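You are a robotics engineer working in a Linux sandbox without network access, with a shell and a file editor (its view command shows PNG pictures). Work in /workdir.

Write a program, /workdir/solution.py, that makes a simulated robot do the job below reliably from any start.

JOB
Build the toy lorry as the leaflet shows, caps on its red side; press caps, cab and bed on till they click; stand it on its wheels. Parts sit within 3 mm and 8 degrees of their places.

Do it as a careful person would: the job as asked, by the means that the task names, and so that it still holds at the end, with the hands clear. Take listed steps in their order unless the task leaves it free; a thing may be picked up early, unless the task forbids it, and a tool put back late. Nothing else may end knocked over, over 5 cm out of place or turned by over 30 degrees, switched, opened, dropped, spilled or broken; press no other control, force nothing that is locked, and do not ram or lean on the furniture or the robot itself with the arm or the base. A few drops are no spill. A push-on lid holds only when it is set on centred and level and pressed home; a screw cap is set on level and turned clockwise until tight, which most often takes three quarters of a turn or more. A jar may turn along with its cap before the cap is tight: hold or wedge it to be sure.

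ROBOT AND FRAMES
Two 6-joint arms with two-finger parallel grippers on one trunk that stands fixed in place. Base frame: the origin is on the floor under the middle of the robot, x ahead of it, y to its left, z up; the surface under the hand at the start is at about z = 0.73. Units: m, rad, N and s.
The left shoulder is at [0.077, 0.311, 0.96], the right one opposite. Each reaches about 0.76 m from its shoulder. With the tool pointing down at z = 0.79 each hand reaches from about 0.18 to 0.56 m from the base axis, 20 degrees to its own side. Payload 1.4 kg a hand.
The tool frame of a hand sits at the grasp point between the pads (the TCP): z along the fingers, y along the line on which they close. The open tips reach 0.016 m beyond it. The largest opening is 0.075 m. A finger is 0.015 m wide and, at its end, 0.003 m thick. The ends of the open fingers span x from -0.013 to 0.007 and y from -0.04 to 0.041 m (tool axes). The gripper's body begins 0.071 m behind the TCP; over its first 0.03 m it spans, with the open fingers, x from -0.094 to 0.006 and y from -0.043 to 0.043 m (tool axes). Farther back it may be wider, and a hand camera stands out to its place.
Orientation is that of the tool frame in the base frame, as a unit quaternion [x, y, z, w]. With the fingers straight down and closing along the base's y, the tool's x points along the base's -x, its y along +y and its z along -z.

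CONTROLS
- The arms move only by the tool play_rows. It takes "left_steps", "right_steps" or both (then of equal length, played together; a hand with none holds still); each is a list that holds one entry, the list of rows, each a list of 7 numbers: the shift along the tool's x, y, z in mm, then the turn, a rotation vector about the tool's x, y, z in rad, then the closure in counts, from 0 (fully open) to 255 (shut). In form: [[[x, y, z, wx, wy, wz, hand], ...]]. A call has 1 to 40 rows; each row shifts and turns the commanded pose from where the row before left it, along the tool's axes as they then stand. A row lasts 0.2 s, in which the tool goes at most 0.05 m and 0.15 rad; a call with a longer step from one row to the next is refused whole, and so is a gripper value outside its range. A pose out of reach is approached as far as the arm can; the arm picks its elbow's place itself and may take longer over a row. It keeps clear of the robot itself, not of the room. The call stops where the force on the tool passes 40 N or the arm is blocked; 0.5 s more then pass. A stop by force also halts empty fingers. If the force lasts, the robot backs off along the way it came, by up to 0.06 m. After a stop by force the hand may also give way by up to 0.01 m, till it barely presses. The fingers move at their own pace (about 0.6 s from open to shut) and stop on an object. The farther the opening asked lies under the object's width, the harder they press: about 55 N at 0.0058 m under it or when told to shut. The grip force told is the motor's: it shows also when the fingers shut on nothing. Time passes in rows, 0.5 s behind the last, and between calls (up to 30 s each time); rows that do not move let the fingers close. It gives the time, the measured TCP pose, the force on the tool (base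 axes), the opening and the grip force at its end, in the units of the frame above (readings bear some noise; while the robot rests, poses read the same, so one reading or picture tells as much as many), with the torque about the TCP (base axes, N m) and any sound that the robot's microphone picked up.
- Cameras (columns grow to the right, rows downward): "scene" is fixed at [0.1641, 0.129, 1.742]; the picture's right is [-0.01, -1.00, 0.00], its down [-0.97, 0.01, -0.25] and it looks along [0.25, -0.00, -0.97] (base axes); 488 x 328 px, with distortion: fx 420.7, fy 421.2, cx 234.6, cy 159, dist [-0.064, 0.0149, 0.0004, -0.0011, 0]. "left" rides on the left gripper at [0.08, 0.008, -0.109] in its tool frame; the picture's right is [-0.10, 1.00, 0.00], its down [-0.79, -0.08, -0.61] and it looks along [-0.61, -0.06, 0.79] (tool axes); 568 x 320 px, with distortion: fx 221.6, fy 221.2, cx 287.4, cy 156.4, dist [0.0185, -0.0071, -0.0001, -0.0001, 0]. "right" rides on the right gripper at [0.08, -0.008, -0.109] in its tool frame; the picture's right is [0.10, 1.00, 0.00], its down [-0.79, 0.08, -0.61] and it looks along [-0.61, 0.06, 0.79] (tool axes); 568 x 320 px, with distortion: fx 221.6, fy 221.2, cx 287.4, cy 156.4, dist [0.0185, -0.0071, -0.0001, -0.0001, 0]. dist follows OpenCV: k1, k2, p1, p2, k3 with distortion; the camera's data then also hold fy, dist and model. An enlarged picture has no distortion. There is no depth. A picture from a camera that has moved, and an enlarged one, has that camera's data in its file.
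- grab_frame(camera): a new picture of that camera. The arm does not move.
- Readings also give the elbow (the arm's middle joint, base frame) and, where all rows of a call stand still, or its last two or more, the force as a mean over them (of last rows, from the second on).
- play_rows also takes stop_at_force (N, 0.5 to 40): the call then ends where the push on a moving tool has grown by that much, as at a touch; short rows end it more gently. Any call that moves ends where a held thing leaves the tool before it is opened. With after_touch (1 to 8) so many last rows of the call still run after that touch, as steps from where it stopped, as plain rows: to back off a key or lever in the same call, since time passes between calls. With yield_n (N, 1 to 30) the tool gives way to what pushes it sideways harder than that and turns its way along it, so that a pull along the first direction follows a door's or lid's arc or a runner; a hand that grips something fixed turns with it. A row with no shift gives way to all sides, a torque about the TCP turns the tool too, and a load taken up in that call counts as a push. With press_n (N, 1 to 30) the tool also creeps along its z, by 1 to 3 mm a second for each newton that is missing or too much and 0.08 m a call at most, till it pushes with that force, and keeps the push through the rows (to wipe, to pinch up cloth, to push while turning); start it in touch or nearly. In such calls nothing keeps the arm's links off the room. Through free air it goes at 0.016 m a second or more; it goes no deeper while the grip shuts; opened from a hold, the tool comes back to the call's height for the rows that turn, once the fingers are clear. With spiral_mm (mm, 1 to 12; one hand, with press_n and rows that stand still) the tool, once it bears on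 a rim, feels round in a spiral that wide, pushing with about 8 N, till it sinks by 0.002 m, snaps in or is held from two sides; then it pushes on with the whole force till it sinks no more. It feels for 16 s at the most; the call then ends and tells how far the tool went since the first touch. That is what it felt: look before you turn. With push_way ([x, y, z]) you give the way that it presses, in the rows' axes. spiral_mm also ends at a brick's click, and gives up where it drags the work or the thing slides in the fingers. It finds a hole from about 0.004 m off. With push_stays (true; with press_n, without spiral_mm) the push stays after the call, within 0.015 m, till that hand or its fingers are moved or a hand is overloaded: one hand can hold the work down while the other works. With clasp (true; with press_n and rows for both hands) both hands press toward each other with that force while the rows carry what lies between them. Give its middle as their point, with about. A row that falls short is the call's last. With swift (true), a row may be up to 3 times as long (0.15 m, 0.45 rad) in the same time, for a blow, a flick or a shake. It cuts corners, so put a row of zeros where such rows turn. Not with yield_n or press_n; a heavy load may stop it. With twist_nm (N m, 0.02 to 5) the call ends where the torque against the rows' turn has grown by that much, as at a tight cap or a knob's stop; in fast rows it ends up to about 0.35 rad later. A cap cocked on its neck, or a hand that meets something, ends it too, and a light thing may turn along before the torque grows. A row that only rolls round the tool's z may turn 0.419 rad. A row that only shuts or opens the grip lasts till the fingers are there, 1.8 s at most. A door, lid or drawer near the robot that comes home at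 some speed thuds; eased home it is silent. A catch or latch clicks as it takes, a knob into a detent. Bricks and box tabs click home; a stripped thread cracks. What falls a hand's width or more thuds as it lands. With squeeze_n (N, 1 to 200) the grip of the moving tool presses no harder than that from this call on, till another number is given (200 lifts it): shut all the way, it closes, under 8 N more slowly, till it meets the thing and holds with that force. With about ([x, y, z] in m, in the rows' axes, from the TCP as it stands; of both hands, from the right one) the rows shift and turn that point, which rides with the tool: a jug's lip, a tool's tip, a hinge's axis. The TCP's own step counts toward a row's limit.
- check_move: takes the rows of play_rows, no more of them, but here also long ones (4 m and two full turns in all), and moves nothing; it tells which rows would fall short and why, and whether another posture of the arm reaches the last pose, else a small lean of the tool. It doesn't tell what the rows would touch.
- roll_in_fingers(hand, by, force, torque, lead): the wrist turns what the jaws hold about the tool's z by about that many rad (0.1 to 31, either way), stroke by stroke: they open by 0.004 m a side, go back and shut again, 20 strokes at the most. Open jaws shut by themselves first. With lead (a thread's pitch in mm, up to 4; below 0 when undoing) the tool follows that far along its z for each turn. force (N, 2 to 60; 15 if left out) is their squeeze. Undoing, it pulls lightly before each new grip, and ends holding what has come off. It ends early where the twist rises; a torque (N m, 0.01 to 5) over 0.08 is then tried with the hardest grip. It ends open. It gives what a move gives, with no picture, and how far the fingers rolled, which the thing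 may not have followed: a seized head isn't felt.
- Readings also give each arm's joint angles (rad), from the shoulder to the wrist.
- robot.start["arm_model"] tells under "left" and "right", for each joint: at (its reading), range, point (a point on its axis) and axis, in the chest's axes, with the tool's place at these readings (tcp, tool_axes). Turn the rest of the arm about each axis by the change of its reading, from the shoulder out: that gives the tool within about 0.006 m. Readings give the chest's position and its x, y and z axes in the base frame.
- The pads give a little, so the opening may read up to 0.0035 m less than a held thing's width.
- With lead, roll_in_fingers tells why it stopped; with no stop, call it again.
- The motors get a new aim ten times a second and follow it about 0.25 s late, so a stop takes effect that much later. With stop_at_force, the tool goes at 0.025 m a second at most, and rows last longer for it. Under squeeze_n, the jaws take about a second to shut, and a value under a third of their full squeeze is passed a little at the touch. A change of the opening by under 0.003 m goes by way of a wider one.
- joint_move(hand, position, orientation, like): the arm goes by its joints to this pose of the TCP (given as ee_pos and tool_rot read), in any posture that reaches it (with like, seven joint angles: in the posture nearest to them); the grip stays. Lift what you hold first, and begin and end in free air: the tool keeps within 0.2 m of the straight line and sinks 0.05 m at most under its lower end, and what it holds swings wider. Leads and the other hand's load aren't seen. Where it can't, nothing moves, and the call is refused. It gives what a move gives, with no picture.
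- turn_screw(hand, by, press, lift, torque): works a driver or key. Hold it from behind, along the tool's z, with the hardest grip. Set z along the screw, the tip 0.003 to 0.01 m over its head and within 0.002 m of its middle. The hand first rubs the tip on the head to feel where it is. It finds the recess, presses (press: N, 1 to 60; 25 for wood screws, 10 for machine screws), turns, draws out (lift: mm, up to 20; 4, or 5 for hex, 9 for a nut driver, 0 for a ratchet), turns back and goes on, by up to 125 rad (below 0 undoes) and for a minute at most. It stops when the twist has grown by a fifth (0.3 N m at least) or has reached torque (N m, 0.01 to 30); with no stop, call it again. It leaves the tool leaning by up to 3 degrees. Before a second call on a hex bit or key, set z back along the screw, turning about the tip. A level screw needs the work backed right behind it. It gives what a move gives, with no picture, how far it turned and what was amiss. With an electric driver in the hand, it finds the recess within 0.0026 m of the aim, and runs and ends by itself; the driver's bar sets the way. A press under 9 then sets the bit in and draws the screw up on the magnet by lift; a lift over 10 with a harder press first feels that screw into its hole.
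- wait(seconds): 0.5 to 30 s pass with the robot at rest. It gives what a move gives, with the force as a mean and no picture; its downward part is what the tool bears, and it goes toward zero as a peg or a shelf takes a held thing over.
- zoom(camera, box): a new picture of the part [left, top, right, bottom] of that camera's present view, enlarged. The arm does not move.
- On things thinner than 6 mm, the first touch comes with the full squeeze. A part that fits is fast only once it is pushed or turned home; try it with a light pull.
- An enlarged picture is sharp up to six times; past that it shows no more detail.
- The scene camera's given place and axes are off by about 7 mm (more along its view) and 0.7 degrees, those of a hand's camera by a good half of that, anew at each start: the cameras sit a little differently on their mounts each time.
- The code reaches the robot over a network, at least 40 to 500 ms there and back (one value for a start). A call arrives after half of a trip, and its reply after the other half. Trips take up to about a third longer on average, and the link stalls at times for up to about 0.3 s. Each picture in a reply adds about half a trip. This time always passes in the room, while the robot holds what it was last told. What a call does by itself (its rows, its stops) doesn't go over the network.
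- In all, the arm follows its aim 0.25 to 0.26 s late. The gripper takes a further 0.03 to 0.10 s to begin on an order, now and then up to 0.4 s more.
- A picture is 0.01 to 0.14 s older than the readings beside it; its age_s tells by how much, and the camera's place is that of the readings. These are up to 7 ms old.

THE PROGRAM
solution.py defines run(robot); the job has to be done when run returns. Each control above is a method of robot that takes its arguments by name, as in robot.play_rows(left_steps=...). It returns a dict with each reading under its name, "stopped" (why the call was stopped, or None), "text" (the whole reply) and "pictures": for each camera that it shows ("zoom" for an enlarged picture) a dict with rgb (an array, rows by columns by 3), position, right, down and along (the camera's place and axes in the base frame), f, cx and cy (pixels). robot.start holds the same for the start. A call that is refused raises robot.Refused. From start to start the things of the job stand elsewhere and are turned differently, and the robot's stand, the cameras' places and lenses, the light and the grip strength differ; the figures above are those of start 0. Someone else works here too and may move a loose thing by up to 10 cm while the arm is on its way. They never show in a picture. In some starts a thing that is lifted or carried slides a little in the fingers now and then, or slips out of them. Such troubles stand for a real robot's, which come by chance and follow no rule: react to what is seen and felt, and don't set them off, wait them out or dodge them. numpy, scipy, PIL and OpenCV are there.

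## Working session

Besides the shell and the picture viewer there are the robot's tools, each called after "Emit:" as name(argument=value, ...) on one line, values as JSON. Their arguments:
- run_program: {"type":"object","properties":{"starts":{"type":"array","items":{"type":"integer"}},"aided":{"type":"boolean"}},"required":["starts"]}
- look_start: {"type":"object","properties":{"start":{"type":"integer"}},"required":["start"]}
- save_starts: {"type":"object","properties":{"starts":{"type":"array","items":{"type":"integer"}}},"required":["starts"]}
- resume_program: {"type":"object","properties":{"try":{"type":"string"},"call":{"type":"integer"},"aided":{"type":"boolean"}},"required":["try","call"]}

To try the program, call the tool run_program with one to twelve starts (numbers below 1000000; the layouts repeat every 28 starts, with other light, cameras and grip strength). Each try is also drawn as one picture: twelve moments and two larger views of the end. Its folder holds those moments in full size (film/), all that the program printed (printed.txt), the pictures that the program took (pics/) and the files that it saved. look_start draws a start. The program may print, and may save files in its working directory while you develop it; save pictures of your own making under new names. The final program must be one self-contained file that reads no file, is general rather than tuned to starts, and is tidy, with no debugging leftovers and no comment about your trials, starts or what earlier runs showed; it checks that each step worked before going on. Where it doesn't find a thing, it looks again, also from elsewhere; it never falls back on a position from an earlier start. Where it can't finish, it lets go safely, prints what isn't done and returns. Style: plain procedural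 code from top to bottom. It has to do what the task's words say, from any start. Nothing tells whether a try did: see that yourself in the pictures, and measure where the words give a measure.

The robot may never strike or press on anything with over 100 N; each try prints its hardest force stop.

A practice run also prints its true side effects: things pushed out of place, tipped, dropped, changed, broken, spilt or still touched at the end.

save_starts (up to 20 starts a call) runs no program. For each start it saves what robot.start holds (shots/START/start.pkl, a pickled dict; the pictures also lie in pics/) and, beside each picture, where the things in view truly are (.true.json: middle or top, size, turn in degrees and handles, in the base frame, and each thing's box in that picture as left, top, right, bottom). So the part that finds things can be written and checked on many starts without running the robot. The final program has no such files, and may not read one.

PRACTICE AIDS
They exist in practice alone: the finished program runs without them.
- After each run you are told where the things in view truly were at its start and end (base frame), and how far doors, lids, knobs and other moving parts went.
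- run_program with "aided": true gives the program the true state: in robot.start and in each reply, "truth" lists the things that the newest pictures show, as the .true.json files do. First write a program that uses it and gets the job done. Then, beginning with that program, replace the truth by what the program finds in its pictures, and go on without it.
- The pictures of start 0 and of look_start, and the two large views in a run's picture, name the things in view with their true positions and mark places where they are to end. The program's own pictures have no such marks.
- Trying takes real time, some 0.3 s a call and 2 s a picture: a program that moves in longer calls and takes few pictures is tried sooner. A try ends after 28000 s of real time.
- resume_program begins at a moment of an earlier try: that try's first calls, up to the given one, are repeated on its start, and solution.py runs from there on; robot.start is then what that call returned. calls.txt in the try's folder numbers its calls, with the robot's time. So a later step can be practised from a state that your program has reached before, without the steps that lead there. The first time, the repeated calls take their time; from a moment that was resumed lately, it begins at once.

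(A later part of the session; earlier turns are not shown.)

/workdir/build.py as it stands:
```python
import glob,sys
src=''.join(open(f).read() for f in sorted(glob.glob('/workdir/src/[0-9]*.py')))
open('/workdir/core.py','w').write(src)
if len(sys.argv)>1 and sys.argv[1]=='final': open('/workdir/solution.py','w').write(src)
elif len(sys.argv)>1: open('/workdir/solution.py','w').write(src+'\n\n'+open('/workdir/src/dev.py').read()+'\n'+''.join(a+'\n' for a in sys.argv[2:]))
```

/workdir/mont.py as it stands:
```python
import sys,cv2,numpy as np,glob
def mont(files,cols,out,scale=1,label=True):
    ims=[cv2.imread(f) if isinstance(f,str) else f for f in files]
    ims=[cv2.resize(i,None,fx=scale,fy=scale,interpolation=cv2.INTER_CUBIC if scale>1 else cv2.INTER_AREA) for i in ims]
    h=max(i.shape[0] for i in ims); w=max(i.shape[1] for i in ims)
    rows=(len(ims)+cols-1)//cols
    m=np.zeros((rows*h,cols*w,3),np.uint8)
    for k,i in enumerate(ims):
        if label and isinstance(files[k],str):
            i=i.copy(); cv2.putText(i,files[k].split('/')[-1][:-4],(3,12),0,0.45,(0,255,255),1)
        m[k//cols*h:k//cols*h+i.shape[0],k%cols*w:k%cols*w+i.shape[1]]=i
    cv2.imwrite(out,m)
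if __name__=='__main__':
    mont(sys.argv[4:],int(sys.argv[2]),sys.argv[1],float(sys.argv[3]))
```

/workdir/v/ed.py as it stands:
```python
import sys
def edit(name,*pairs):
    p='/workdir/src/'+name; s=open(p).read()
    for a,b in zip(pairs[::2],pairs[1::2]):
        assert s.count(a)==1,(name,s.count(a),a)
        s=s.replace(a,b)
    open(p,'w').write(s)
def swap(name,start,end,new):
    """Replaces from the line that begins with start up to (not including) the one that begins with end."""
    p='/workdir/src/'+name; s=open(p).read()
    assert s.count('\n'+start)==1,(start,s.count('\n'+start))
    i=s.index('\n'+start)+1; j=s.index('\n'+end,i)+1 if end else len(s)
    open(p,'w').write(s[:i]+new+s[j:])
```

```bash
cd /workdir; python3 build.py dev
```

```text
(no output)
```

Emit:
run_program(starts=[1,2,3,5,6,7,8,11,12,13], aided=true)

```text
start 1: the program ran to its end; ended at 747 s after 583 calls; force stops 0; side effects: none; picture: runs/022_start1/film.png
truly, at the start (base frame, m): lorry chassis middle [0.284, -0.062, 0.742], turned -48.0 degrees; steel axle middle [0.45, 0.165, 0.799], turned -90.0 degrees; toy wheel middle [0.323, 0.34, 0.737], turned 83.0 degrees; short spacer middle [0.338, 0.277, 0.737], turned 94.0 degrees; toy wheel middle [0.267, 0.232, 0.737], turned 114.0 degrees; short spacer middle [0.417, 0.281, 0.737], turned 154.0 degrees; steel axle middle [0.45, 0.055, 0.799], turned -90.0 degrees; toy wheel middle [0.394, 0.112, 0.737], turned 17.0 degrees; short spacer middle [0.175, 0.348, 0.737], turned -147.0 degrees; toy wheel middle [0.487, 0.466, 0.737], turned 55.0 degrees; red cap middle [0.28, 0.162, 0.737], turned 40.0 degrees; red cap middle [0.361, -0.299, 0.737], turned -85.0 degrees; lorry cab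 middle [0.465, -0.188, 0.755], turned -94.0 degrees; load bed middle [0.227, -0.318, 0.744], turned -22.0 degrees
truly, at the end (base frame, m): steel axle middle [0.45, 0.165, 0.799], turned -90.0 degrees; toy wheel middle [0.323, 0.34, 0.737], turned 83.0 degrees; short spacer middle [0.45, 0.165, 0.769], turned 96.0 degrees; toy wheel middle [0.45, 0.165, 0.755], turned 161.0 degrees; short spacer middle [0.45, 0.055, 0.769], turned 121.0 degrees; steel axle middle [0.45, 0.055, 0.799], turned -91.0 degrees; toy wheel middle [0.451, 0.054, 0.755], turned -14.0 degrees; short spacer middle [0.175, 0.348, 0.737], turned -147.0 degrees; toy wheel middle [0.487, 0.466, 0.737], turned 55.0 degrees; red cap middle [0.28, 0.162, 0.737], turned 40.0 degrees; red cap middle [0.361, -0.299, 0.737], turned -85.0 degrees; lorry cab middle [0.465, -0.188, 0.755], turned -94.0 degrees; load bed middle [0.227, -0.318, 0.744], turned -22.0 degrees
Setback: the spacer is not where it was.
Setback: the spacer is not where it was.
Setback: the spacer is not where it was.
Setback: the spacer is not where it was.
Setback: the spacer is not where it was.
Setback: the spacer is not where it was.
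Setback: the spacer does not show under the fingers.
Setback: the spacer is not where it was.
Not done: put a spacer on axle 2 (layer 4); put a wheel on axle 1 (layer 5); put a wheel on axle 2 (layer 5); put a cap on axle 1 (layer 6); put a cap on axle 2 (layer 6); stand the lorry on its wheels; press the cab on; press the bed on

start 2: the program ran to its end; ended at 663 s after 532 calls; force stops 0; side effects: none; picture: runs/022_start2/film.png
truly, at the start (base frame, m): lorry chassis middle [0.425, -0.039, 0.742], turned -76.0 degrees; steel axle middle [0.55, -0.035, 0.799], turned -90.0 degrees; toy wheel middle [0.577, 0.224, 0.737], turned -127.0 degrees; short spacer middle [0.427, -0.243, 0.737], turned -91.0 degrees; toy wheel middle [0.408, 0.193, 0.737], turned -35.0 degrees; short spacer middle [0.491, -0.156, 0.737], turned 32.0 degrees; steel axle middle [0.55, -0.145, 0.799], turned -90.0 degrees; toy wheel middle [0.549, 0.137, 0.737], turned -84.0 degrees; short spacer middle [0.478, 0.115, 0.737], turned 76.0 degrees; toy wheel middle [0.315, -0.115, 0.737], turned -97.0 degrees; short spacer middle [0.501, 0.013, 0.737], turned -62.0 degrees; red cap middle [0.51, -0.268, 0.737], turned 10.0 degrees; red cap middle [0.458, -0.23, 0.737], turned 124.0 degrees; lorry cab middle [0.308, -0.221, 0.755], turned -127.0 degrees; load bed middle [0.596, -0.271, 0.744], turned -54.0 degrees
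truly, at the end (base frame, m): lorry chassis middle [0.402, -0.008, 0.758], turned -92.0 degrees; steel axle middle [0.4, -0.063, 0.755], turned 88.0 degrees; toy wheel middle [0.357, -0.061, 0.756], turned 88.0 degrees; short spacer middle [0.374, 0.048, 0.755], turned 88.0 degrees; toy wheel middle [0.359, 0.049, 0.756], turned 88.0 degrees; short spacer middle [0.433, 0.047, 0.755], turned -92.0 degrees; steel axle middle [0.403, 0.048, 0.755], turned 88.0 degrees; toy wheel middle [0.444, -0.064, 0.756], turned 88.0 degrees; short spacer middle [0.371, -0.061, 0.755], turned -92.0 degrees; toy wheel middle [0.447, 0.046, 0.756], turned 88.0 degrees; short spacer middle [0.43, -0.064, 0.755], turned 88.0 degrees; red cap middle [0.342, -0.06, 0.755], turned -93.0 degrees; red cap middle [0.345, 0.049, 0.756], turned -92.0 degrees; lorry cab middle [0.4, -0.06, 0.789], turned -92.0 degrees; load bed middle [0.403, 0.025, 0.778], turned 89.0 degrees
The lorry is built and stands on its wheels.

start 3: the program ran to its end; ended at 773 s after 613 calls; force stops 0; side effects: none; picture: runs/022_start3/film.png
truly, at the start (base frame, m): lorry chassis middle [0.364, 0.114, 0.742], turned 80.0 degrees; steel axle middle [0.55, 0.065, 0.799], turned -90.0 degrees; toy wheel middle [0.657, 0.396, 0.737], turned -11.0 degrees; short spacer middle [0.536, 0.226, 0.737], turned 141.0 degrees; toy wheel middle [0.311, -0.018, 0.737], turned 6.0 degrees; short spacer middle [0.369, 0.44, 0.737], turned -149.0 degrees; steel axle middle [0.55, -0.045, 0.799], turned -90.0 degrees; toy wheel middle [0.496, 0.064, 0.737], turned 166.0 degrees; short spacer middle [0.546, 0.18, 0.737], turned -169.0 degrees; toy wheel middle [0.613, 0.036, 0.737], turned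 61.0 degrees; short spacer middle [0.506, 0.141, 0.737], turned 81.0 degrees; red cap middle [0.44, -0.013, 0.737], turned -97.0 degrees; red cap middle [0.431, -0.094, 0.737], turned 154.0 degrees; lorry cab middle [0.59, -0.324, 0.755], turned -8.0 degrees; load bed middle [0.426, -0.182, 0.744], turned 117.0 degrees
truly, at the end (base frame, m): lorry chassis middle [0.386, 0.027, 0.758], turned 90.0 degrees; steel axle middle [0.385, 0.082, 0.755], turned -90.0 degrees; toy wheel middle [0.429, 0.082, 0.756], turned -90.0 degrees; short spacer middle [0.415, -0.028, 0.755], turned 90.0 degrees; toy wheel middle [0.429, -0.028, 0.756], turned 85.0 degrees; short spacer middle [0.415, 0.082, 0.755], turned 90.0 degrees; steel axle middle [0.385, -0.028, 0.755], turned -90.0 degrees; toy wheel middle [0.341, -0.028, 0.756], turned 90.0 degrees; short spacer middle [0.356, 0.082, 0.755], turned 90.0 degrees; toy wheel middle [0.341, 0.082, 0.756], turned 90.0 degrees; short spacer middle [0.356, -0.028, 0.755], turned 90.0 degrees; red cap middle [0.444, -0.028, 0.755], turned -90.0 degrees; red cap middle [0.444, 0.082, 0.756], turned -93.0 degrees; lorry cab middle [0.386, 0.08, 0.789], turned 90.0 degrees; load bed middle [0.386, -0.006, 0.778], turned -90.0 degrees
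The lorry is built and stands on its wheels.

start 5: the program ran to its end; ended at 2872 s after 1976 calls; force stops 0; side effects: none; picture: runs/022_start5/film.png
truly, at the start (base frame, m): lorry chassis middle [0.372, 0.005, 0.742], turned 65.0 degrees; steel axle middle [0.5, 0.015, 0.799], turned -90.0 degrees; toy wheel middle [0.435, 0.399, 0.737], turned 13.0 degrees; short spacer middle [0.416, -0.113, 0.737], turned 157.0 degrees; toy wheel middle [0.54, 0.239, 0.737], turned 167.0 degrees; short spacer middle [0.423, -0.214, 0.737], turned 119.0 degrees; steel axle middle [0.5, -0.095, 0.799], turned -90.0 degrees; toy wheel middle [0.449, 0.297, 0.737], turned 172.0 degrees; toy wheel middle [0.365, 0.231, 0.737], turned 24.0 degrees; short spacer middle [0.575, 0.012, 0.737], turned -98.0 degrees; red cap middle [0.407, -0.294, 0.737], turned -151.0 degrees; red cap middle [0.501, -0.199, 0.737], turned -24.0 degrees; lorry cab middle [0.338, -0.211, 0.755], turned -152.0 degrees; load bed middle [0.412, -0.359, 0.744], turned 176.0 degrees
truly, at the end (base frame, m): lorry chassis middle [0.499, -0.034, 0.807], turned 91.0 degrees; steel axle middle [0.502, 0.02, 0.799], turned -90.0 degrees; toy wheel middle [0.506, -0.085, 0.855], turned -49.0 degrees; short spacer middle [0.502, -0.092, 0.783], turned 178.0 degrees; toy wheel middle [0.501, -0.094, 0.756], turned 137.0 degrees; short spacer middle [0.5, -0.092, 0.842], turned 137.0 degrees; steel axle middle [0.503, -0.09, 0.799], turned -90.0 degrees; toy wheel middle [0.5, 0.016, 0.756], turned 140.0 degrees; short spacer middle [0.498, 0.018, 0.83], turned 136.0 degrees; toy wheel middle [0.501, -0.093, 0.769], turned -6.0 degrees; short spacer middle [0.501, 0.017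, 0.77], turned -85.0 degrees; red cap middle [0.407, -0.294, 0.737], turned -151.0 degrees; red cap middle [0.501, -0.199, 0.737], turned -24.0 degrees; lorry cab middle [0.338, -0.211, 0.755], turned -152.0 degrees; load bed middle [0.412, -0.359, 0.744], turned 176.0 degrees
Setback: no wheel is to be seen.
Setback: no wheel is to be seen.
Setback: no wheel is to be seen.
Setback: no wheel is to be seen.
Setback: no wheel is to be seen.
Setback: no wheel is to be seen.
Setback: no wheel is to be seen.
Setback: no wheel is to be seen.
Not done: put a wheel on axle 2 (layer 5); put a cap on axle 1 (layer 6); put a cap on axle 2 (layer 6); stand the lorry on its wheels; press the cab on; press the bed on

start 6: the program crashed; ended at 835 s after 670 calls; force stops 0; side effects: lorry chassis is still touched; picture: runs/022_start6/film.png
truly, at the start (base frame, m): lorry chassis middle [0.393, 0.073, 0.742], turned 66.0 degrees; steel axle middle [0.5, 0.065, 0.799], turned -90.0 degrees; toy wheel middle [0.393, 0.368, 0.737], turned 92.0 degrees; short spacer middle [0.419, -0.072, 0.737], turned -29.0 degrees; toy wheel middle [0.302, 0.295, 0.737], turned 48.0 degrees; steel axle middle [0.5, -0.045, 0.799], turned -90.0 degrees; toy wheel middle [0.288, 0.083, 0.737], turned -176.0 degrees; short spacer middle [0.28, -0.027, 0.737], turned -140.0 degrees; toy wheel middle [0.53, 0.278, 0.737], turned -2.0 degrees; short spacer middle [0.397, 0.2, 0.737], turned 19.0 degrees; red cap middle [0.407, -0.363, 0.737], turned -89.0 degrees; red cap middle [0.378, -0.056, 0.737], turned -92.0 degrees; lorry cab middle [0.288, -0.321, 0.755], turned 169.0 degrees; load bed middle [0.318, -0.116, 0.744], turned 83.0 degrees; leaflet middle [0.738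, 0.125, 0.863], turned -92.0 degrees
truly, at the end (base frame, m): lorry chassis middle [0.495, 0.008, 0.818], turned 90.0 degrees; toy wheel middle [0.499, 0.065, 0.859], turned 49.0 degrees; short spacer middle [0.498, -0.048, 0.789], turned -29.0 degrees; toy wheel middle [0.5, -0.045, 0.863], turned 64.0 degrees; short spacer middle [0.499, 0.064, 0.845], turned 104.0 degrees; steel axle middle [0.499, -0.047, 0.819], turned -90.0 degrees; toy wheel middle [0.498, -0.049, 0.775], turned -175.0 degrees; short spacer middle [0.5, -0.046, 0.849], turned -153.0 degrees; toy wheel middle [0.497, 0.062, 0.771], turned -36.0 degrees; short spacer middle [0.497, 0.062, 0.785], turned 17.0 degrees; red cap middle [0.5, -0.045, 0.877], turned -108.0 degrees; lorry cab middle [0.288, -0.321, 0.755], turned 169.0 degrees; load bed middle [0.318, -0.116, 0.744], turned 83.0 degrees; leaflet middle [0.738, 0.125, 0.863], turned -92.0 degrees
the chassis does not go on.
Traceback (most recent call last):
  File "solution.py", line 2081, in run
    try: _run(Spy(robot))
         ~~~~^^^^^^^^^^^^
  File "solution.py", line 1954, in run
    while steps and persist(w, *steps[0][1:]):
                    ~~~~~~~^^^^^^^^^^^^^^^^^^
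  File "solution.py", line 1992, in g
    r=f(*a,**k)
  File "solution.py", line 1927, in persist
    step(w, *details)
    ~~~~^^^^^^^^^^^^^
  File "solution.py", line 1889, in stand_lorry
    carry_out(w, move)
    ~~~~~~~~~^^^^^^^^^
  File "solution.py", line 1798, in carry_out
    pick(w, move.arm, move.thing, move.grip)
    ~~~~^^^^^^^^^^^^^^^^^^^^^^^^^^^^^^^^^^^^
  File "solution.py", line 1992, in g
    r=f(*a,**k)
  File "solution.py", line 1690, in pick
    measure_all(w, picture(w, arm, corners_of(thing, where(thing))))
    ~~~~~~~~~~~^^^^^^^^^^^^^^^^^^^^^^^^^^^^^^^^^^^^^^^^^^^^^^^^^^^^^
  File "solution.py", line 1992, in g
    r=f(*a,**k)
  File "solution.py", line 1120, in measure_all
    return [thing for thing in sorted(things, key=lambda t: t.parent is not view.arm) if measure(w, view, thing)]
                                                                                         ~~~~~~~^^^^^^^^^^^^^^^^
  File "solution.py", line 1013, in measure
    found = after_nudge(w, view, thing, found)
  File "solution.py", line 1992, in g
    r=f(*a,**k)
  File "solution.py", line 1035, in after_nudge
    before, rows, base = w.P.copy(), view.arm.rows[PASSING], base_of(w, thing)
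                                                             ~~~~~~~^^^^^^^^^^
  File "solution.py", line 317, in base_of
    return thing if thing is w.table or thing.parent is w.table else base_of(w, thing.parent)
                                                                     ~~~~~~~^^^^^^^^^^^^^^^^^
  File "solution.py", line 317, in base_of
    return thing if thing is w.table or thing.parent is w.table else base_of(w, thing.parent)
                                                                     ~~~~~~~^^^^^^^^^^^^^^^^^
  File "solution.py", line 317, in base_of
    return thing if thing is w.table or thing.parent is w.table else base_of(w, thing.parent)
                                        ^^^^^^^^^^^^
AttributeError: 'Record' object has no attribute 'parent'

start 7: the program ran to its end; ended at 815 s after 570 calls; force stops 0; side effects: none; picture: runs/022_start7/film.png
truly, at the start (base frame, m): lorry chassis middle [0.431, 0.031, 0.742], turned 137.0 degrees; steel axle middle [0.484, 0.152, 0.799], turned -45.0 degrees; toy wheel middle [0.426, 0.131, 0.737], turned 131.0 degrees; short spacer middle [0.381, 0.171, 0.737], turned -170.0 degrees; toy wheel middle [0.241, 0.26, 0.737], turned -115.0 degrees; short spacer middle [0.485, 0.273, 0.737], turned -135.0 degrees; steel axle middle [0.562, 0.074, 0.799], turned -45.0 degrees; toy wheel middle [0.358, 0.239, 0.737], turned -122.0 degrees; short spacer middle [0.547, 0.203, 0.737], turned 132.0 degrees; toy wheel middle [0.325, -0.015, 0.737], turned 7.0 degrees; short spacer middle [0.257, 0.193, 0.737], turned -79.0 degrees; red cap middle [0.685, 0.023, 0.737], turned -33.0 degrees; red cap middle [0.508, -0.164, 0.737], turned 90.0 degrees; lorry cab middle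 [0.408, -0.086, 0.755], turned -141.0 degrees; load bed middle [0.617, -0.05, 0.744], turned 94.0 degrees; small enamel tin middle [0.318, 0.728, 0.766], turned -45.0 degrees
truly, at the end (base frame, m): lorry chassis middle [0.332, 0.071, 0.758], turned 120.0 degrees; steel axle middle [0.304, 0.119, 0.755], turned -60.0 degrees; toy wheel middle [0.322, 0.001, 0.756], turned 120.0 degrees; short spacer middle [0.278, 0.104, 0.755], turned 120.0 degrees; toy wheel middle [0.342, 0.141, 0.756], turned -60.0 degrees; short spacer middle [0.385, 0.039, 0.755], turned 120.0 degrees; steel axle middle [0.359, 0.023, 0.755], turned -60.0 degrees; toy wheel middle [0.266, 0.096, 0.756], turned -60.0 degrees; short spacer middle [0.334, 0.008, 0.755], turned 120.0 degrees; toy wheel middle [0.397, 0.046, 0.756], turned -60.0 degrees; short spacer middle [0.33, 0.134, 0.755], turned -60.0 degrees; red cap middle [0.354, 0.148, 0.755], turned -60.0 degrees; red cap middle [0.41, 0.053, 0.755], turned 120.0 degrees; lorry cab middle [0.306, 0.117, 0.789], turned 120.0 degrees; load bed middle [0.349, 0.043, 0.778], turned 120.0 degrees; small enamel tin middle [0.318, 0.728, 0.766], turned -45.0 degrees
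Setback: the chassis does not show under the fingers.
Setback: the spacer is not where it was.
Setback: the spacer is not where it was.
Setback: the spacer is not where it was.
The lorry is built and stands on its wheels.

start 8: the program ran to its end; ended at 2910 s after 1762 calls; force stops 0; side effects: none; picture: runs/022_start8/film.png
truly, at the start (base frame, m): lorry chassis middle [0.499, -0.071, 0.742], turned -164.0 degrees; steel axle middle [0.65, 0.065, 0.799], turned -90.0 degrees; toy wheel middle [0.583, 0.233, 0.737], turned 107.0 degrees; short spacer middle [0.416, 0.414, 0.737], turned 90.0 degrees; toy wheel middle [0.726, 0.086, 0.737], turned -104.0 degrees; short spacer middle [0.46, 0.24, 0.737], turned -13.0 degrees; steel axle middle [0.65, -0.045, 0.799], turned -90.0 degrees; toy wheel middle [0.471, 0.093, 0.737], turned 16.0 degrees; short spacer middle [0.51, 0.182, 0.737], turned 107.0 degrees; toy wheel middle [0.46, 0.309, 0.737], turned -50.0 degrees; short spacer middle [0.599, 0.161, 0.737], turned -140.0 degrees; red cap middle [0.413, 0.066, 0.737], turned 79.0 degrees; red cap middle [0.583, -0.171, 0.737], turned -178.0 degrees; lorry cab middle [0.44, -0.457, 0.755], turned -149.0 degrees; load bed middle [0.519, -0.28, 0.744], turned 21.0 degrees
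truly, at the end (base frame, m): lorry chassis middle [0.646, 0.01, 0.798], turned 90.0 degrees; steel axle middle [0.65, 0.065, 0.799], turned -89.0 degrees; toy wheel middle [0.65, 0.065, 0.755], turned 107.0 degrees; short spacer middle [0.65, 0.065, 0.827], turned 19.0 degrees; toy wheel middle [0.738, 0.073, 0.737], turned -119.0 degrees; short spacer middle [0.65, -0.045, 0.827], turned -61.0 degrees; toy wheel middle [0.65, -0.045, 0.755], turned 1.0 degrees; short spacer middle [0.65, -0.045, 0.769], turned 64.0 degrees; toy wheel middle [0.649, -0.045, 0.841], turned -35.0 degrees; short spacer middle [0.65, 0.065, 0.769], turned -147.0 degrees; red cap middle [0.413, 0.066, 0.737], turned 79.0 degrees; red cap middle [0.583, -0.171, 0.737], turned -178.0 degrees; lorry cab middle [0.44, -0.457, 0.755], turned -149.0 degrees; load bed middle [0.519, -0.28, 0.744], turned 21.0 degrees
Setback: the fingers missed the wheel.
Setback: the hand has no room to go in.
Setback: the spacer is not where it was.
Setback: the spacer is not where it was.
Setback: the spacer is not where it was.
Setback: the spacer is not where it was.
Setback: no hand can bring a wheel to its place.
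Setback: no hand can bring a wheel to its place.
Setback: no hand can bring a wheel to its place.
Setback: no hand can bring a wheel to its place.
Setback: no hand can bring a wheel to its place.
Setback: no hand can bring a wheel to its place.
Setback: no hand can bring a wheel to its place.
Setback: no hand can bring a wheel to its place.
Not done: put a wheel on axle 2 (layer 5); put a cap on axle 1 (layer 6); put a cap on axle 2 (layer 6); stand the lorry on its wheels; press the cab on; press the bed on

start 11: the program ran to its end; ended at 3166 s after 2397 calls; force stops 0; side effects: none; picture: runs/022_start11/film.png
truly, at the start (base frame, m): lorry chassis middle [0.375, 0.002, 0.742], turned 58.0 degrees; steel axle middle [0.555, 0.081, 0.799], turned -45.0 degrees; toy wheel middle [0.511, -0.23, 0.737], turned -128.0 degrees; short spacer middle [0.548, 0.162, 0.737], turned 88.0 degrees; toy wheel middle [0.213, 0.19, 0.737], turned -145.0 degrees; steel axle middle [0.633, 0.004, 0.799], turned -45.0 degrees; toy wheel middle [0.406, -0.121, 0.737], turned -105.0 degrees; short spacer middle [0.456, 0.124, 0.737], turned 170.0 degrees; toy wheel middle [0.337, 0.134, 0.737], turned 64.0 degrees; short spacer middle [0.369, 0.333, 0.737], turned 176.0 degrees; red cap middle [0.697, -0.33, 0.737], turned 163.0 degrees; red cap middle [0.629, -0.099, 0.737], turned -18.0 degrees; lorry cab middle [0.508, -0.025, 0.755], turned -22.0 degrees; load bed middle [0.775, -0.241, 0.744], turned 60.0 degrees
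truly, at the end (base frame, m): lorry chassis middle [0.375, 0.002, 0.742], turned 58.0 degrees; steel axle middle [0.555, 0.081, 0.799], turned -45.0 degrees; toy wheel middle [0.511, -0.23, 0.737], turned -128.0 degrees; short spacer middle [0.548, 0.162, 0.737], turned 88.0 degrees; toy wheel middle [0.405, 0.047, 0.763], turned -29.0 degrees; steel axle middle [0.633, 0.004, 0.799], turned -45.0 degrees; toy wheel middle [0.343, -0.041, 0.76], turned -36.0 degrees; short spacer middle [0.456, 0.124, 0.737], turned 170.0 degrees; toy wheel middle [0.369, 0.07, 0.747], turned 76.0 degrees; short spacer middle [0.369, 0.333, 0.737], turned 176.0 degrees; red cap middle [0.697, -0.33, 0.737], turned 163.0 degrees; red cap middle [0.629, -0.099, 0.737], turned -18.0 degrees; lorry cab middle [0.508, -0.025, 0.755], turned -22.0 degrees; load bed middle [0.775, -0.241, 0.744], turned 60.0 degrees; small enamel tin middle [0.389, 0.658, 0.766], turned -45.0 degrees
Setback: the wheel is not where it was.
Setback: the wheel does not get home.
Setback: no hand can bring a wheel to its place.
Setback: no hand can bring a wheel to its place.
Setback: no hand can bring a wheel to its place.
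Setback: no hand can bring a wheel to its place.
Setback: no hand can bring a wheel to its place.
Setback: no hand can bring a wheel to its place.
Setback: no hand can bring a wheel to its place.
Setback: no hand can bring a wheel to its place.
Not done: put a wheel on axle 2 (layer 1); put a spacer on axle 1 (layer 2); put a spacer on axle 2 (layer 2); put the chassis on the axles; put a spacer on axle 1 (layer 4); put a spacer on axle 2 (layer 4); put a wheel on axle 1 (layer 5); put a wheel on axle 2 (layer 5); put a cap on axle 1 (layer 6); put a cap on axle 2 (layer 6); stand the lorry on its wheels; press the cab on; press the bed on

start 12: the program crashed; ended at 531 s after 461 calls; force stops 0; side effects: lorry chassis is still touched; picture: runs/022_start12/film.png
truly, at the start (base frame, m): lorry chassis middle [0.301, 0.064, 0.742], turned 97.0 degrees; steel axle middle [0.5, 0.015, 0.799], turned -90.0 degrees; toy wheel middle [0.304, 0.256, 0.737], turned -126.0 degrees; short spacer middle [0.22, 0.229, 0.737], turned -77.0 degrees; toy wheel middle [0.305, 0.376, 0.737], turned -90.0 degrees; short spacer middle [0.371, 0.02, 0.737], turned -146.0 degrees; steel axle middle [0.5, -0.095, 0.799], turned -90.0 degrees; toy wheel middle [0.432, 0.251, 0.737], turned -26.0 degrees; short spacer middle [0.411, -0.032, 0.737], turned 56.0 degrees; toy wheel middle [0.449, 0.364, 0.737], turned -117.0 degrees; short spacer middle [0.541, 0.159, 0.737], turned -2.0 degrees; red cap middle [0.296, -0.152, 0.737], turned -92.0 degrees; red cap middle [0.396, -0.415, 0.737], turned -31.0 degrees; lorry cab middle [0.556, -0.304, 0.755], turned -41.0 degrees; load bed middle [0.353, -0.276, 0.744], turned 18.0 degrees; leaflet middle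 [0.674, 0.001, 0.863], turned -94.0 degrees
truly, at the end (base frame, m): lorry chassis middle [0.497, -0.038, 0.818], turned 89.0 degrees; steel axle middle [0.502, 0.018, 0.818], turned -90.0 degrees; toy wheel middle [0.501, 0.019, 0.774], turned 176.0 degrees; short spacer middle [0.502, 0.017, 0.848], turned -142.0 degrees; toy wheel middle [0.503, 0.017, 0.861], turned -163.0 degrees; short spacer middle [0.501, 0.018, 0.788], turned -158.0 degrees; steel axle middle [0.5, -0.093, 0.816], turned -91.0 degrees; toy wheel middle [0.499, -0.092, 0.772], turned -71.0 degrees; short spacer middle [0.5, -0.093, 0.786], turned 44.0 degrees; toy wheel middle [0.501, -0.093, 0.859], turned -177.0 degrees; short spacer middle [0.5, -0.093, 0.846], turned -23.0 degrees; red cap middle [0.503, 0.017, 0.876], turned 16.0 degrees; lorry cab middle [0.556, -0.304, 0.755], turned -41.0 degrees; load bed middle [0.353, -0.276, 0.744], turned 18.0 degrees; leaflet middle [0.674, 0.001, 0.863], turned -94.0 degrees
not show under the fingers.
Traceback (most recent call last):
  File "solution.py", line 2081, in run
    try: _run(Spy(robot))
         ~~~~^^^^^^^^^^^^
  File "solution.py", line 1954, in run
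    while steps and persist(w, *steps[0][1:]):
                    ~~~~~~~^^^^^^^^^^^^^^^^^^
  File "solution.py", line 1992, in g
    r=f(*a,**k)
  File "solution.py", line 1927, in persist
    step(w, *details)
    ~~~~^^^^^^^^^^^^^
  File "solution.py", line 1889, in stand_lorry
    carry_out(w, move)
    ~~~~~~~~~^^^^^^^^^
  File "solution.py", line 1798, in carry_out
    pick(w, move.arm, move.thing, move.grip)
    ~~~~^^^^^^^^^^^^^^^^^^^^^^^^^^^^^^^^^^^^
  File "solution.py", line 1992, in g
    r=f(*a,**k)
  File "solution.py", line 1690, in pick
    measure_all(w, picture(w, arm, corners_of(thing, where(thing))))
    ~~~~~~~~~~~^^^^^^^^^^^^^^^^^^^^^^^^^^^^^^^^^^^^^^^^^^^^^^^^^^^^^
  File "solution.py", line 1992, in g
    r=f(*a,**k)
  File "solution.py", line 1120, in measure_all
    return [thing for thing in sorted(things, key=lambda t: t.parent is not view.arm) if measure(w, view, thing)]
                                                                                         ~~~~~~~^^^^^^^^^^^^^^^^
  File "solution.py", line 1013, in measure
    found = after_nudge(w, view, thing, found)
  File "solution.py", line 1992, in g
    r=f(*a,**k)
  File "solution.py", line 1035, in after_nudge
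    before, rows, base = w.P.copy(), view.arm.rows[PASSING], base_of(w, thing)
                                                             ~~~~~~~^^^^^^^^^^
  File "solution.py", line 317, in base_of
    return thing if thing is w.table or thing.parent is w.table else base_of(w, thing.parent)
                                                                     ~~~~~~~^^^^^^^^^^^^^^^^^
  File "solution.py", line 317, in base_of
    return thing if thing is w.table or thing.parent is w.table else base_of(w, thing.parent)
                                                                     ~~~~~~~^^^^^^^^^^^^^^^^^
  File "solution.py", line 317, in base_of
    return thing if thing is w.table or thing.parent is w.table else base_of(w, thing.parent)
                                        ^^^^^^^^^^^^
AttributeError: 'Record' object has no attribute 'parent'

start 13: the program crashed; ended at 476 s after 402 calls; force stops 0; side effects: lorry chassis is still touched; picture: runs/022_start13/film.png
truly, at the start (base frame, m): lorry chassis middle [0.492, 0.143, 0.742], turned -132.0 degrees; steel axle middle [0.45, -0.035, 0.799], turned -90.0 degrees; toy wheel middle [0.37, 0.238, 0.737], turned -11.0 degrees; short spacer middle [0.623, 0.23, 0.737], turned 90.0 degrees; toy wheel middle [0.304, -0.035, 0.737], turned -104.0 degrees; short spacer middle [0.318, 0.339, 0.737], turned -167.0 degrees; steel axle middle [0.45, -0.145, 0.799], turned -90.0 degrees; toy wheel middle [0.201, 0.007, 0.737], turned -176.0 degrees; short spacer middle [0.285, -0.099, 0.737], turned -148.0 degrees; toy wheel middle [0.361, 0.124, 0.737], turned -132.0 degrees; short spacer middle [0.411, 0.018, 0.737], turned -177.0 degrees; red cap middle [0.367, -0.349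, 0.737], turned 73.0 degrees; red cap middle [0.359, -0.13, 0.737], turned 50.0 degrees; lorry cab middle [0.304, -0.233, 0.755], turned -62.0 degrees; load bed middle [0.51, -0.361, 0.744], turned 151.0 degrees; leaflet middle [0.693, -0.036, 0.863], turned -94.0 degrees
truly, at the end (base frame, m): lorry chassis middle [0.446, -0.089, 0.822], turned 89.0 degrees; steel axle middle [0.451, -0.034, 0.822], turned -90.0 degrees; toy wheel middle [0.449, -0.145, 0.863], turned -43.0 degrees; short spacer middle [0.449, -0.145, 0.849], turned -7.0 degrees; toy wheel middle [0.448, -0.143, 0.775], turned -134.0 degrees; short spacer middle [0.451, -0.035, 0.852], turned 134.0 degrees; steel axle middle [0.449, -0.144, 0.819], turned -90.0 degrees; toy wheel middle [0.451, -0.035, 0.866], turned 33.0 degrees; short spacer middle [0.448, -0.144, 0.789], turned 151.0 degrees; toy wheel middle [0.45, -0.034, 0.778], turned -160.0 degrees; short spacer middle [0.45, -0.034, 0.792], turned 120.0 degrees; red cap middle [0.451, -0.035, 0.881], turned 117.0 degrees; red cap middle [0.449, -0.145, 0.878], turned 5.0 degrees; lorry cab middle [0.304, -0.233, 0.755], turned -62.0 degrees; load bed middle [0.51, -0.361, 0.744], turned 151.0 degrees; leaflet middle [0.693, -0.036, 0.863], turned -94.0 degrees
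hassis is not where it was.
Traceback (most recent call last):
  File "solution.py", line 2081, in run
    try: _run(Spy(robot))
         ~~~~^^^^^^^^^^^^
  File "solution.py", line 1954, in run
    while steps and persist(w, *steps[0][1:]):
                    ~~~~~~~^^^^^^^^^^^^^^^^^^
  File "solution.py", line 1992, in g
    r=f(*a,**k)
  File "solution.py", line 1927, in persist
    step(w, *details)
    ~~~~^^^^^^^^^^^^^
  File "solution.py", line 1889, in stand_lorry
    carry_out(w, move)
    ~~~~~~~~~^^^^^^^^^
  File "solution.py", line 1798, in carry_out
    pick(w, move.arm, move.thing, move.grip)
    ~~~~^^^^^^^^^^^^^^^^^^^^^^^^^^^^^^^^^^^^
  File "solution.py", line 1992, in g
    r=f(*a,**k)
  File "solution.py", line 1690, in pick
    measure_all(w, picture(w, arm, corners_of(thing, where(thing))))
    ~~~~~~~~~~~^^^^^^^^^^^^^^^^^^^^^^^^^^^^^^^^^^^^^^^^^^^^^^^^^^^^^
  File "solution.py", line 1992, in g
    r=f(*a,**k)
  File "solution.py", line 1120, in measure_all
    return [thing for thing in sorted(things, key=lambda t: t.parent is not view.arm) if measure(w, view, thing)]
                                                                                         ~~~~~~~^^^^^^^^^^^^^^^^
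  File "solution.py", line 1013, in measure
    found = after_nudge(w, view, thing, found)
  File "solution.py", line 1992, in g
    r=f(*a,**k)
  File "solution.py", line 1035, in after_nudge
    before, rows, base = w.P.copy(), view.arm.rows[PASSING], base_of(w, thing)
                                                             ~~~~~~~^^^^^^^^^^
  File "solution.py", line 317, in base_of
    return thing if thing is w.table or thing.parent is w.table else base_of(w, thing.parent)
                                                                     ~~~~~~~^^^^^^^^^^^^^^^^^
  File "solution.py", line 317, in base_of
    return thing if thing is w.table or thing.parent is w.table else base_of(w, thing.parent)
                                                                     ~~~~~~~^^^^^^^^^^^^^^^^^
  File "solution.py", line 317, in base_of
    return thing if thing is w.table or thing.parent is w.table else base_of(w, thing.parent)
                                        ^^^^^^^^^^^^
AttributeError: 'Record' object has no attribute 'parent'
```

```bash
cd /workdir; head -12 runs/022_start11/log.txt | cut -c1-420; echo; grep -n "" runs/022_start5/log.txt | sed -n '1,5p;30,110p' | cut -c1-190
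```

```text
   3     3 STEP 0 g cpu 0
  43    51 NOTICED spacer [408.7  76.5   0. ] [ 0. -0.  1.] 1 (0.73, 0.02, 0.92)
  47    58 NOTICED spacer [371.3 659.8   0. ] [0. 0. 1.] 1 (0.83, 0.01, 1.0)
  77   106 NOTICED spacer [895.4 -51.5   0. ] [0. 0. 1.] 1 (0.75, 0.02, 1.0)
  77   106 NOTICED spacer [861.1  37.9   0. ] [-0. -0.  1.] 1 (0.83, 0.03, 1.0)
  77   106 NOTICED spacer [836.2 193.1   0. ] [-0. -0.  1.] 1 (0.75, 0.01, 1.0)
 120   163 NUDGED wheel [-3.2 -0.8 -2.5 -0.3  0.4  0.1] 1.00/6.0 -> 1.00/0.8
 184   240 NOTICED spacer [ 635.4 -471.8    0. ] [-0. -0.  1.] 1 (0.75, 0.03, 1.0)
 186   240 NOTICED spacer [ 635.3 -471.4    0. ] [-0. -0.  1.] 1 (0.75, 0.03, 1.0)
 205   262 NOTICED spacer [ 595.3 -464.2    0. ] [ 0. -0.  1.] 1 (0.88, 0.01, 0.67)
 212   267 SEARCHED bed 1 calls 174 whe7(505,-243) whe65(337,127) whe32(214,186) cab68(506,-36) jig26(373,-9) whe83(402,-131) lea0(543,-26 up[0. 1. 0.]) spa36(550,150) spa67(456,114) spa28(373,326) spa43(195,47)
 228   303 NOTICED spacer [147.2  34.8  -0. ] [0. 0. 1.] 1 (0.75, 0.02, 0.67)

1:   3     3 STEP 0 g cpu 0
2:  46    69 NOTICED spacer [ 184.3 -102.1    0. ] [-0. -0.  1.] 1 (0.75, 0.02, 1.0)
3:  51    74 NOTICED spacer [ 179.5 -325.6   -0. ] [-0.  0.  1.] 1 (0.75, 0.03, 1.0)
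4:  59    79 NOTICED spacer [534.5  26.4   0. ] [-0.  0.  1.] 1 (1.0, 0.02, 0.64)
5:  60    79 SEARCHED spacer 4 calls 22 cab20(335,-219) cha29(374,-3) jig27(501,-52) whe13(447,390) whe15(459,287) whe11(373,224) bed14(406,-370) whe14(548,227) lea0(637,-39 up[-0.  1.  0.])
30:  92   141  check True tool z 27 | whe+0.95/2.8
31:  94   143  check True tool z 26 | whe+0.96/2.1
32:  95   144  settled 1 [-0.2  0.3  0.5]
33:  96   144  check True tool z 19 | whe+0.97/1.3
34:  96   144  settled 0 [-0.3 -0.1  0.2]
35:  99   148  held 50.3 [ 0.   0.1 -0.5] [-0.1 -0.  -0.1] (0.91, 1.4, 0.92)
36:  99   148 PUT wheel on axle
37: 101   153  at lean 40 q [-41.  51.  54.  38.   3.   3.] | bed+0.91/1.1 whe+0.96/0.3 axl+1.00/0.8 cap+1.00/1.0 cap+1.00/1.6
38: 104   155  in h134 miss [-0.2  0.3 -0.1]  err[0.1 0.6 0.1] tilt0/0 | bed+0.97/1.9 whe+0.96/0.2 axl+0.96/1.7 cap+1.00/0.9 spa+1.00/0.5
39: 108   159  in h117 miss [ 1.5 -1.9  3.5]  err[ 0.3  0.8 -0.5] tilt1/0 | bed+0.95/0.8 whe+0.92/0.3 axl+0.93/1.1 cap+1.00/0.7 spa+1.00/0.4
40: 109   160  settled 1 [-0.8  0.   0.8]
41: 110   162  height 100.6 of 112.0 side [-0.2  1. ] F [-0.8  0.3  0.8]
42: 111   162  height 93.5 of 112.0 side [0.5 0.3] F [ 0.5 -0.4  0.6]
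43: 113   166  push 0 F [ 0.  -0.1  0.1] at [-0.2 -0.4  7.2]
44: 123   188  look_for wheel False [0. 0. 0.] jig+0.97/1.8 axl+0.92/1.6 cap+1.00/0.7 spa+1.00/0.2
45: 130   200  look_for wheel False [0. 0. 0.] jig+0.99/1.5 axl+0.87/1.2 cap+1.00/0.6 spa+1.00/0.1
46: 130   200 MOVE cost 3.9 ('wheel', 'axle') cpu 2
47: 130   200 PICK wheel right [373.2 223.6 730. ] up [ 0. -0.  1.] dir 0 gripcost 0.0 w52
48: 133   208  at lean 30 q [61. 71. 36. 40. -1.  0.] | whe+1.00/1.1 whe+1.00/0.7 whe+0.99/0.9
49: 134   208  check True tool z 68 | whe+1.00/1.8
50: 136   210  check True tool z 30 | whe+0.97/0.7
51: 138   212  check True tool z 24 | whe+0.97/0.7
52: 140   214  settled 2 [-0.3 -0.2  0.3]
53: 141   214  check True tool z 18 | whe+0.95/1.7
54: 141   214  settled 0 [ 0.1 -0.9  1.7]
55: 144   218  held 50.7 [ 0.1  0.1 -1.8] [0.2 0.3 0. ] (0.89, 1.79, 0.9)
56: 144   218 PUT wheel on axle
57: 146   222  at lean 30 q [24. 28. 86. 33. -4. -4.] | cha+1.00/0.1 jig+0.83/0.8 whe+1.00/0.7 whe+1.00/0.3 whe+0.93/0.6 axl+0.91/0.3 axl+0.81/0.6 spa+1.00/0.3
58: 149   225  in h134 miss [ 0.7 -0.1  0.5]  err[0.  0.  0.5] tilt0/0 | jig+0.85/0.7 whe+0.94/0.6 axl+0.76/0.4 axl+0.85/0.8 spa+1.00/0.3
59: 153   228  in h117 miss [-1.1 -0.1 -1.1]  err[-0.2  0.   0.1] tilt0/0 | jig+0.85/0.7 whe+0.95/0.5 axl+0.73/1.1 axl+0.81/0.4 spa+1.00/0.2
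60: 156   232  settled 3 [ 0.3 -0.1 -0.1]
61: 157   233  height 100.7 of 112.0 side [-0.6 -0.1] F [0.4 0.6 0.7]
62: 158   234  height 94.1 of 112.0 side [-1.1  1.2] F [ 0.3 -0.1  0.4]
63: 160   237  push 0 F [-0.1 -0.3 -0.3] at [-0.7  1.3 19.5]
64: 170   255  look_for wheel False [0. 0. 0.] jig+0.99/1.1 axl+0.85/1.0 cap+1.00/0.6 spa+1.00/0.1
65: 173   258  look_for wheel True [-0.1 -0.6 12.4] jig+0.99/0.8 whe+0.65/1.4 axl+0.86/0.5 axl+0.89/0.5
66: 173   258 MOVE cost 4.3 ('wheel', 'axle') cpu 1
67: 173   258 PICK wheel right [ 501.  -107.3  760.3] up [-0.  0.  1.] dir 0 gripcost 0.0 w52
68: 176   264  at lean 40 q [ 23.  29. 111.  -2.  -5.  -4.] | cha+0.85/0.7 jig+1.00/1.1 whe+0.96/0.8 whe+0.86/0.3 whe+0.70/0.7 axl+0.88/0.2 axl+0.73/0.3 spa+1.00/0.3
69: 177   264  check True tool z 99 | whe+0.84/0.7 axl+0.85/0.1 spa+1.00/0.5
70: 179   267  check True tool z 65 | whe+0.88/1.4 axl+0.72/0.2 spa+1.00/1.4
71: 181   269  check True tool z 56 | whe+0.89/0.7 spa+1.00/0.5
72: 185   273  settled 4 [1.8 0.3 1.5]
73: 186   273  check True tool z 49 | whe+0.91/1.1 spa+1.00/0.1
74: 190   278  settled 4 [2.3 2.5 2.3]
75: 193   283  held 51.1 [-4.6  0.  -0.3] [ 0. -1.  0.] (0.95, 1.57, 0.82)
76: 193   283 PUT wheel on axle
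77: 195   285  at lean 39 q [ 24.  21. 101.  17.  -5.  -4.] | jig+1.00/0.7 whe+1.00/0.3 whe+1.00/0.1 whe+0.83/0.9 axl+0.98/0.3 axl+0.76/0.7 spa+1.00/0.2
78: 198   287  in h134 miss [-0.9  1.2 -2.4]  err[-0.3 -0.3  0.4] tilt0/0 | jig+0.99/1.1 whe+0.89/0.5 axl+0.92/0.0 axl+0.85/0.4 spa+1.00/0.1
79: 202   291  in h117 miss [ 1.9 -1.7  0.9]  err[-1.2  0.6  0.1] tilt0/1 | jig+1.00/1.3 whe+0.88/0.3 axl-0.61/3.4 axl+0.75/0.9 spa+1.00/0.2
80: 204   293  settled 2 [-0.4 -0.2  0.3]
81: 205   295  height 100.8 of 112.0 side [-0.3  0.8] F [0.4 0.2 0.3]
82: 206   296  height 94.5 of 112.0 side [-0.2 -0.4] F [-0.3  0.2  0.3]
83: 208   300  push 0 F [-0.1  0.2  1.6] at [ 0.9  0.8 13.9]
84: 214   309  look_for wheel True [-0.1 -0.1  0.2] jig-0.36/1.4 whe+0.68/3.5 axl+0.86/0.4
85: 214   309 STEP 3 fit_on_axle wheel 1 0.0 cpu 58
86: 214   309 MOVE cost 4.1 ('wheel', 'axle') cpu 2
87: 214   309 PICK wheel left [459.3 286.8 730. ] up [ 0. -0.  1.] dir 0 gripcost 0.0 w52
88: 218   318  at lean 20 q [ -1.  31. 109.  23.  -1.  -2.] | whe+1.00/0.5 whe+0.97/0.8 spa+1.00/1.1
89: 219   318  check True tool z 71 | whe+0.99/2.4
90: 221   321  check True tool z 32 | whe+0.99/0.8
91: 223   323  check True tool z 25 | whe+1.00/1.0
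92: 224   324  settled 1 [-0.9 -0.1  0.2]
93: 225   324  check True tool z 20 | whe+0.97/0.9
94: 225   324  settled 0 [-1.   0.2  0.2]
95: 228   328  held 50.7 [-0.2  0.1 -0.4] [ 0.1  0.  -0. ] (0.97, 2.21, 0.88)
96: 228   328 PUT wheel on axle
97: 230   332 NUDGED jig [-3.8  5.8 -5.8  0.8  0.8  0.1] 0.82/7.2 -> 1.00/1.8
98: 230   332  at lean 20 q [-33.  59.  32.  72.  -1.  -3.] | cab+0.56/0.4 jig+1.00/1.8 whe+0.96/0.5 whe+0.73/3.8 bed+0.98/1.1 axl+0.88/0.5 axl+0.77/1.2 cap+1.00/0.3 cap+1.00/0.9 spa+1.00/0.
99: 233   334 NUDGED wheel [ 4.4 -2.6  9.5 -0.4 -0.8  0.1] 0.82/5.6 -> 0.81/2.4
100: 233   334  in h134 miss [ 4.  -1.  12.2]  err[ -0.2   1.2 -10.3] tilt0/0 | jig-0.20/5.4 whe+0.96/0.4 whe+0.81/2.4 axl+0.79/1.0 axl+0.70/2.2 cap-0.20/0.6 spa-0.19/0.8 spa-0.09/0.8
101: 237   338  in h117 miss [-0.4 -0.1  0.3]  err[ -0.5   0.9 -10.3] tilt1/0 | jig-0.28/0.1 whe+0.96/0.4 whe+0.82/1.1 axl+0.79/0.5 axl+0.72/1.2 cap-0.25/0.1 spa-0.18/0.8 spa-0.07/0.4
102: 237   338  settled 0 [-0.4 -0.1 -0.7]
103: 238   340  height 108.3 of 112.0 side [ 1.6 -0.9] F [ 2.2 -0.9  0.2]
104: 239   341  height 96.6 of 112.0 side [ 0.1 -0.8] F [1.  0.3 1. ]
105: 241   345  push 0 F [ 0.5 -0.7 -1.3] at [ 0.7  2.3 24.3]
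106: 252   364  look_for wheel True [ 0.1  0.1 -0. ] cha+1.00/0.7 whe+0.72/0.8 whe-0.12/0.2 axl+0.71/0.2 axl+0.91/0.4
107: 252   364 STEP 4 fit_on_axle spacer 0 0.014 cpu 66
108: 252   364 MOVE cost 2.1 ('spacer', 'axle') cpu 2
109: 252   364 PICK spacer right [ 415.6 -123.5  730. ] up [-0. -0.  1.] dir 0 gripcost 0.0 w11
110: 255   370  at lean 20 q [ 28.  30. 110.  18.   3.  11.] | cha+1.00/1.1 jig+1.00/0.3 whe+0.89/0.9 whe-0.33/0.3 axl+0.69/0.1 cap+1.00/0.7 spa+1.00/0.1 spa+1.00/0.1
```

```bash
cd /workdir; ls runs/022_start5/o01[12]*.jpg runs/022_start11/o004*.jpg | tr '\n' ' '; python3 mont.py v/m.png 3 0.9 runs/022_start5/o0116.jpg runs/022_start5/o0119.jpg runs/022_start5/o0121.jpg runs/022_start5/o0123.jpg runs/022_start11/pics/00[5-9]_zoom.png runs/022_start11/pics/01[0-2]_zoom.png
```

```text
runs/022_start11/o0041.jpg runs/022_start11/o0043.jpg runs/022_start11/o0045.jpg runs/022_start11/o0047.jpg runs/022_start5/o0116.jpg runs/022_start5/o0119.jpg runs/022_start5/o0121.jpg runs/022_start5/o0123.jpg runs/022_start5/o0124.jpg runs/022_start5/o0126.jpg runs/022_start5/o0128.jpg 
```

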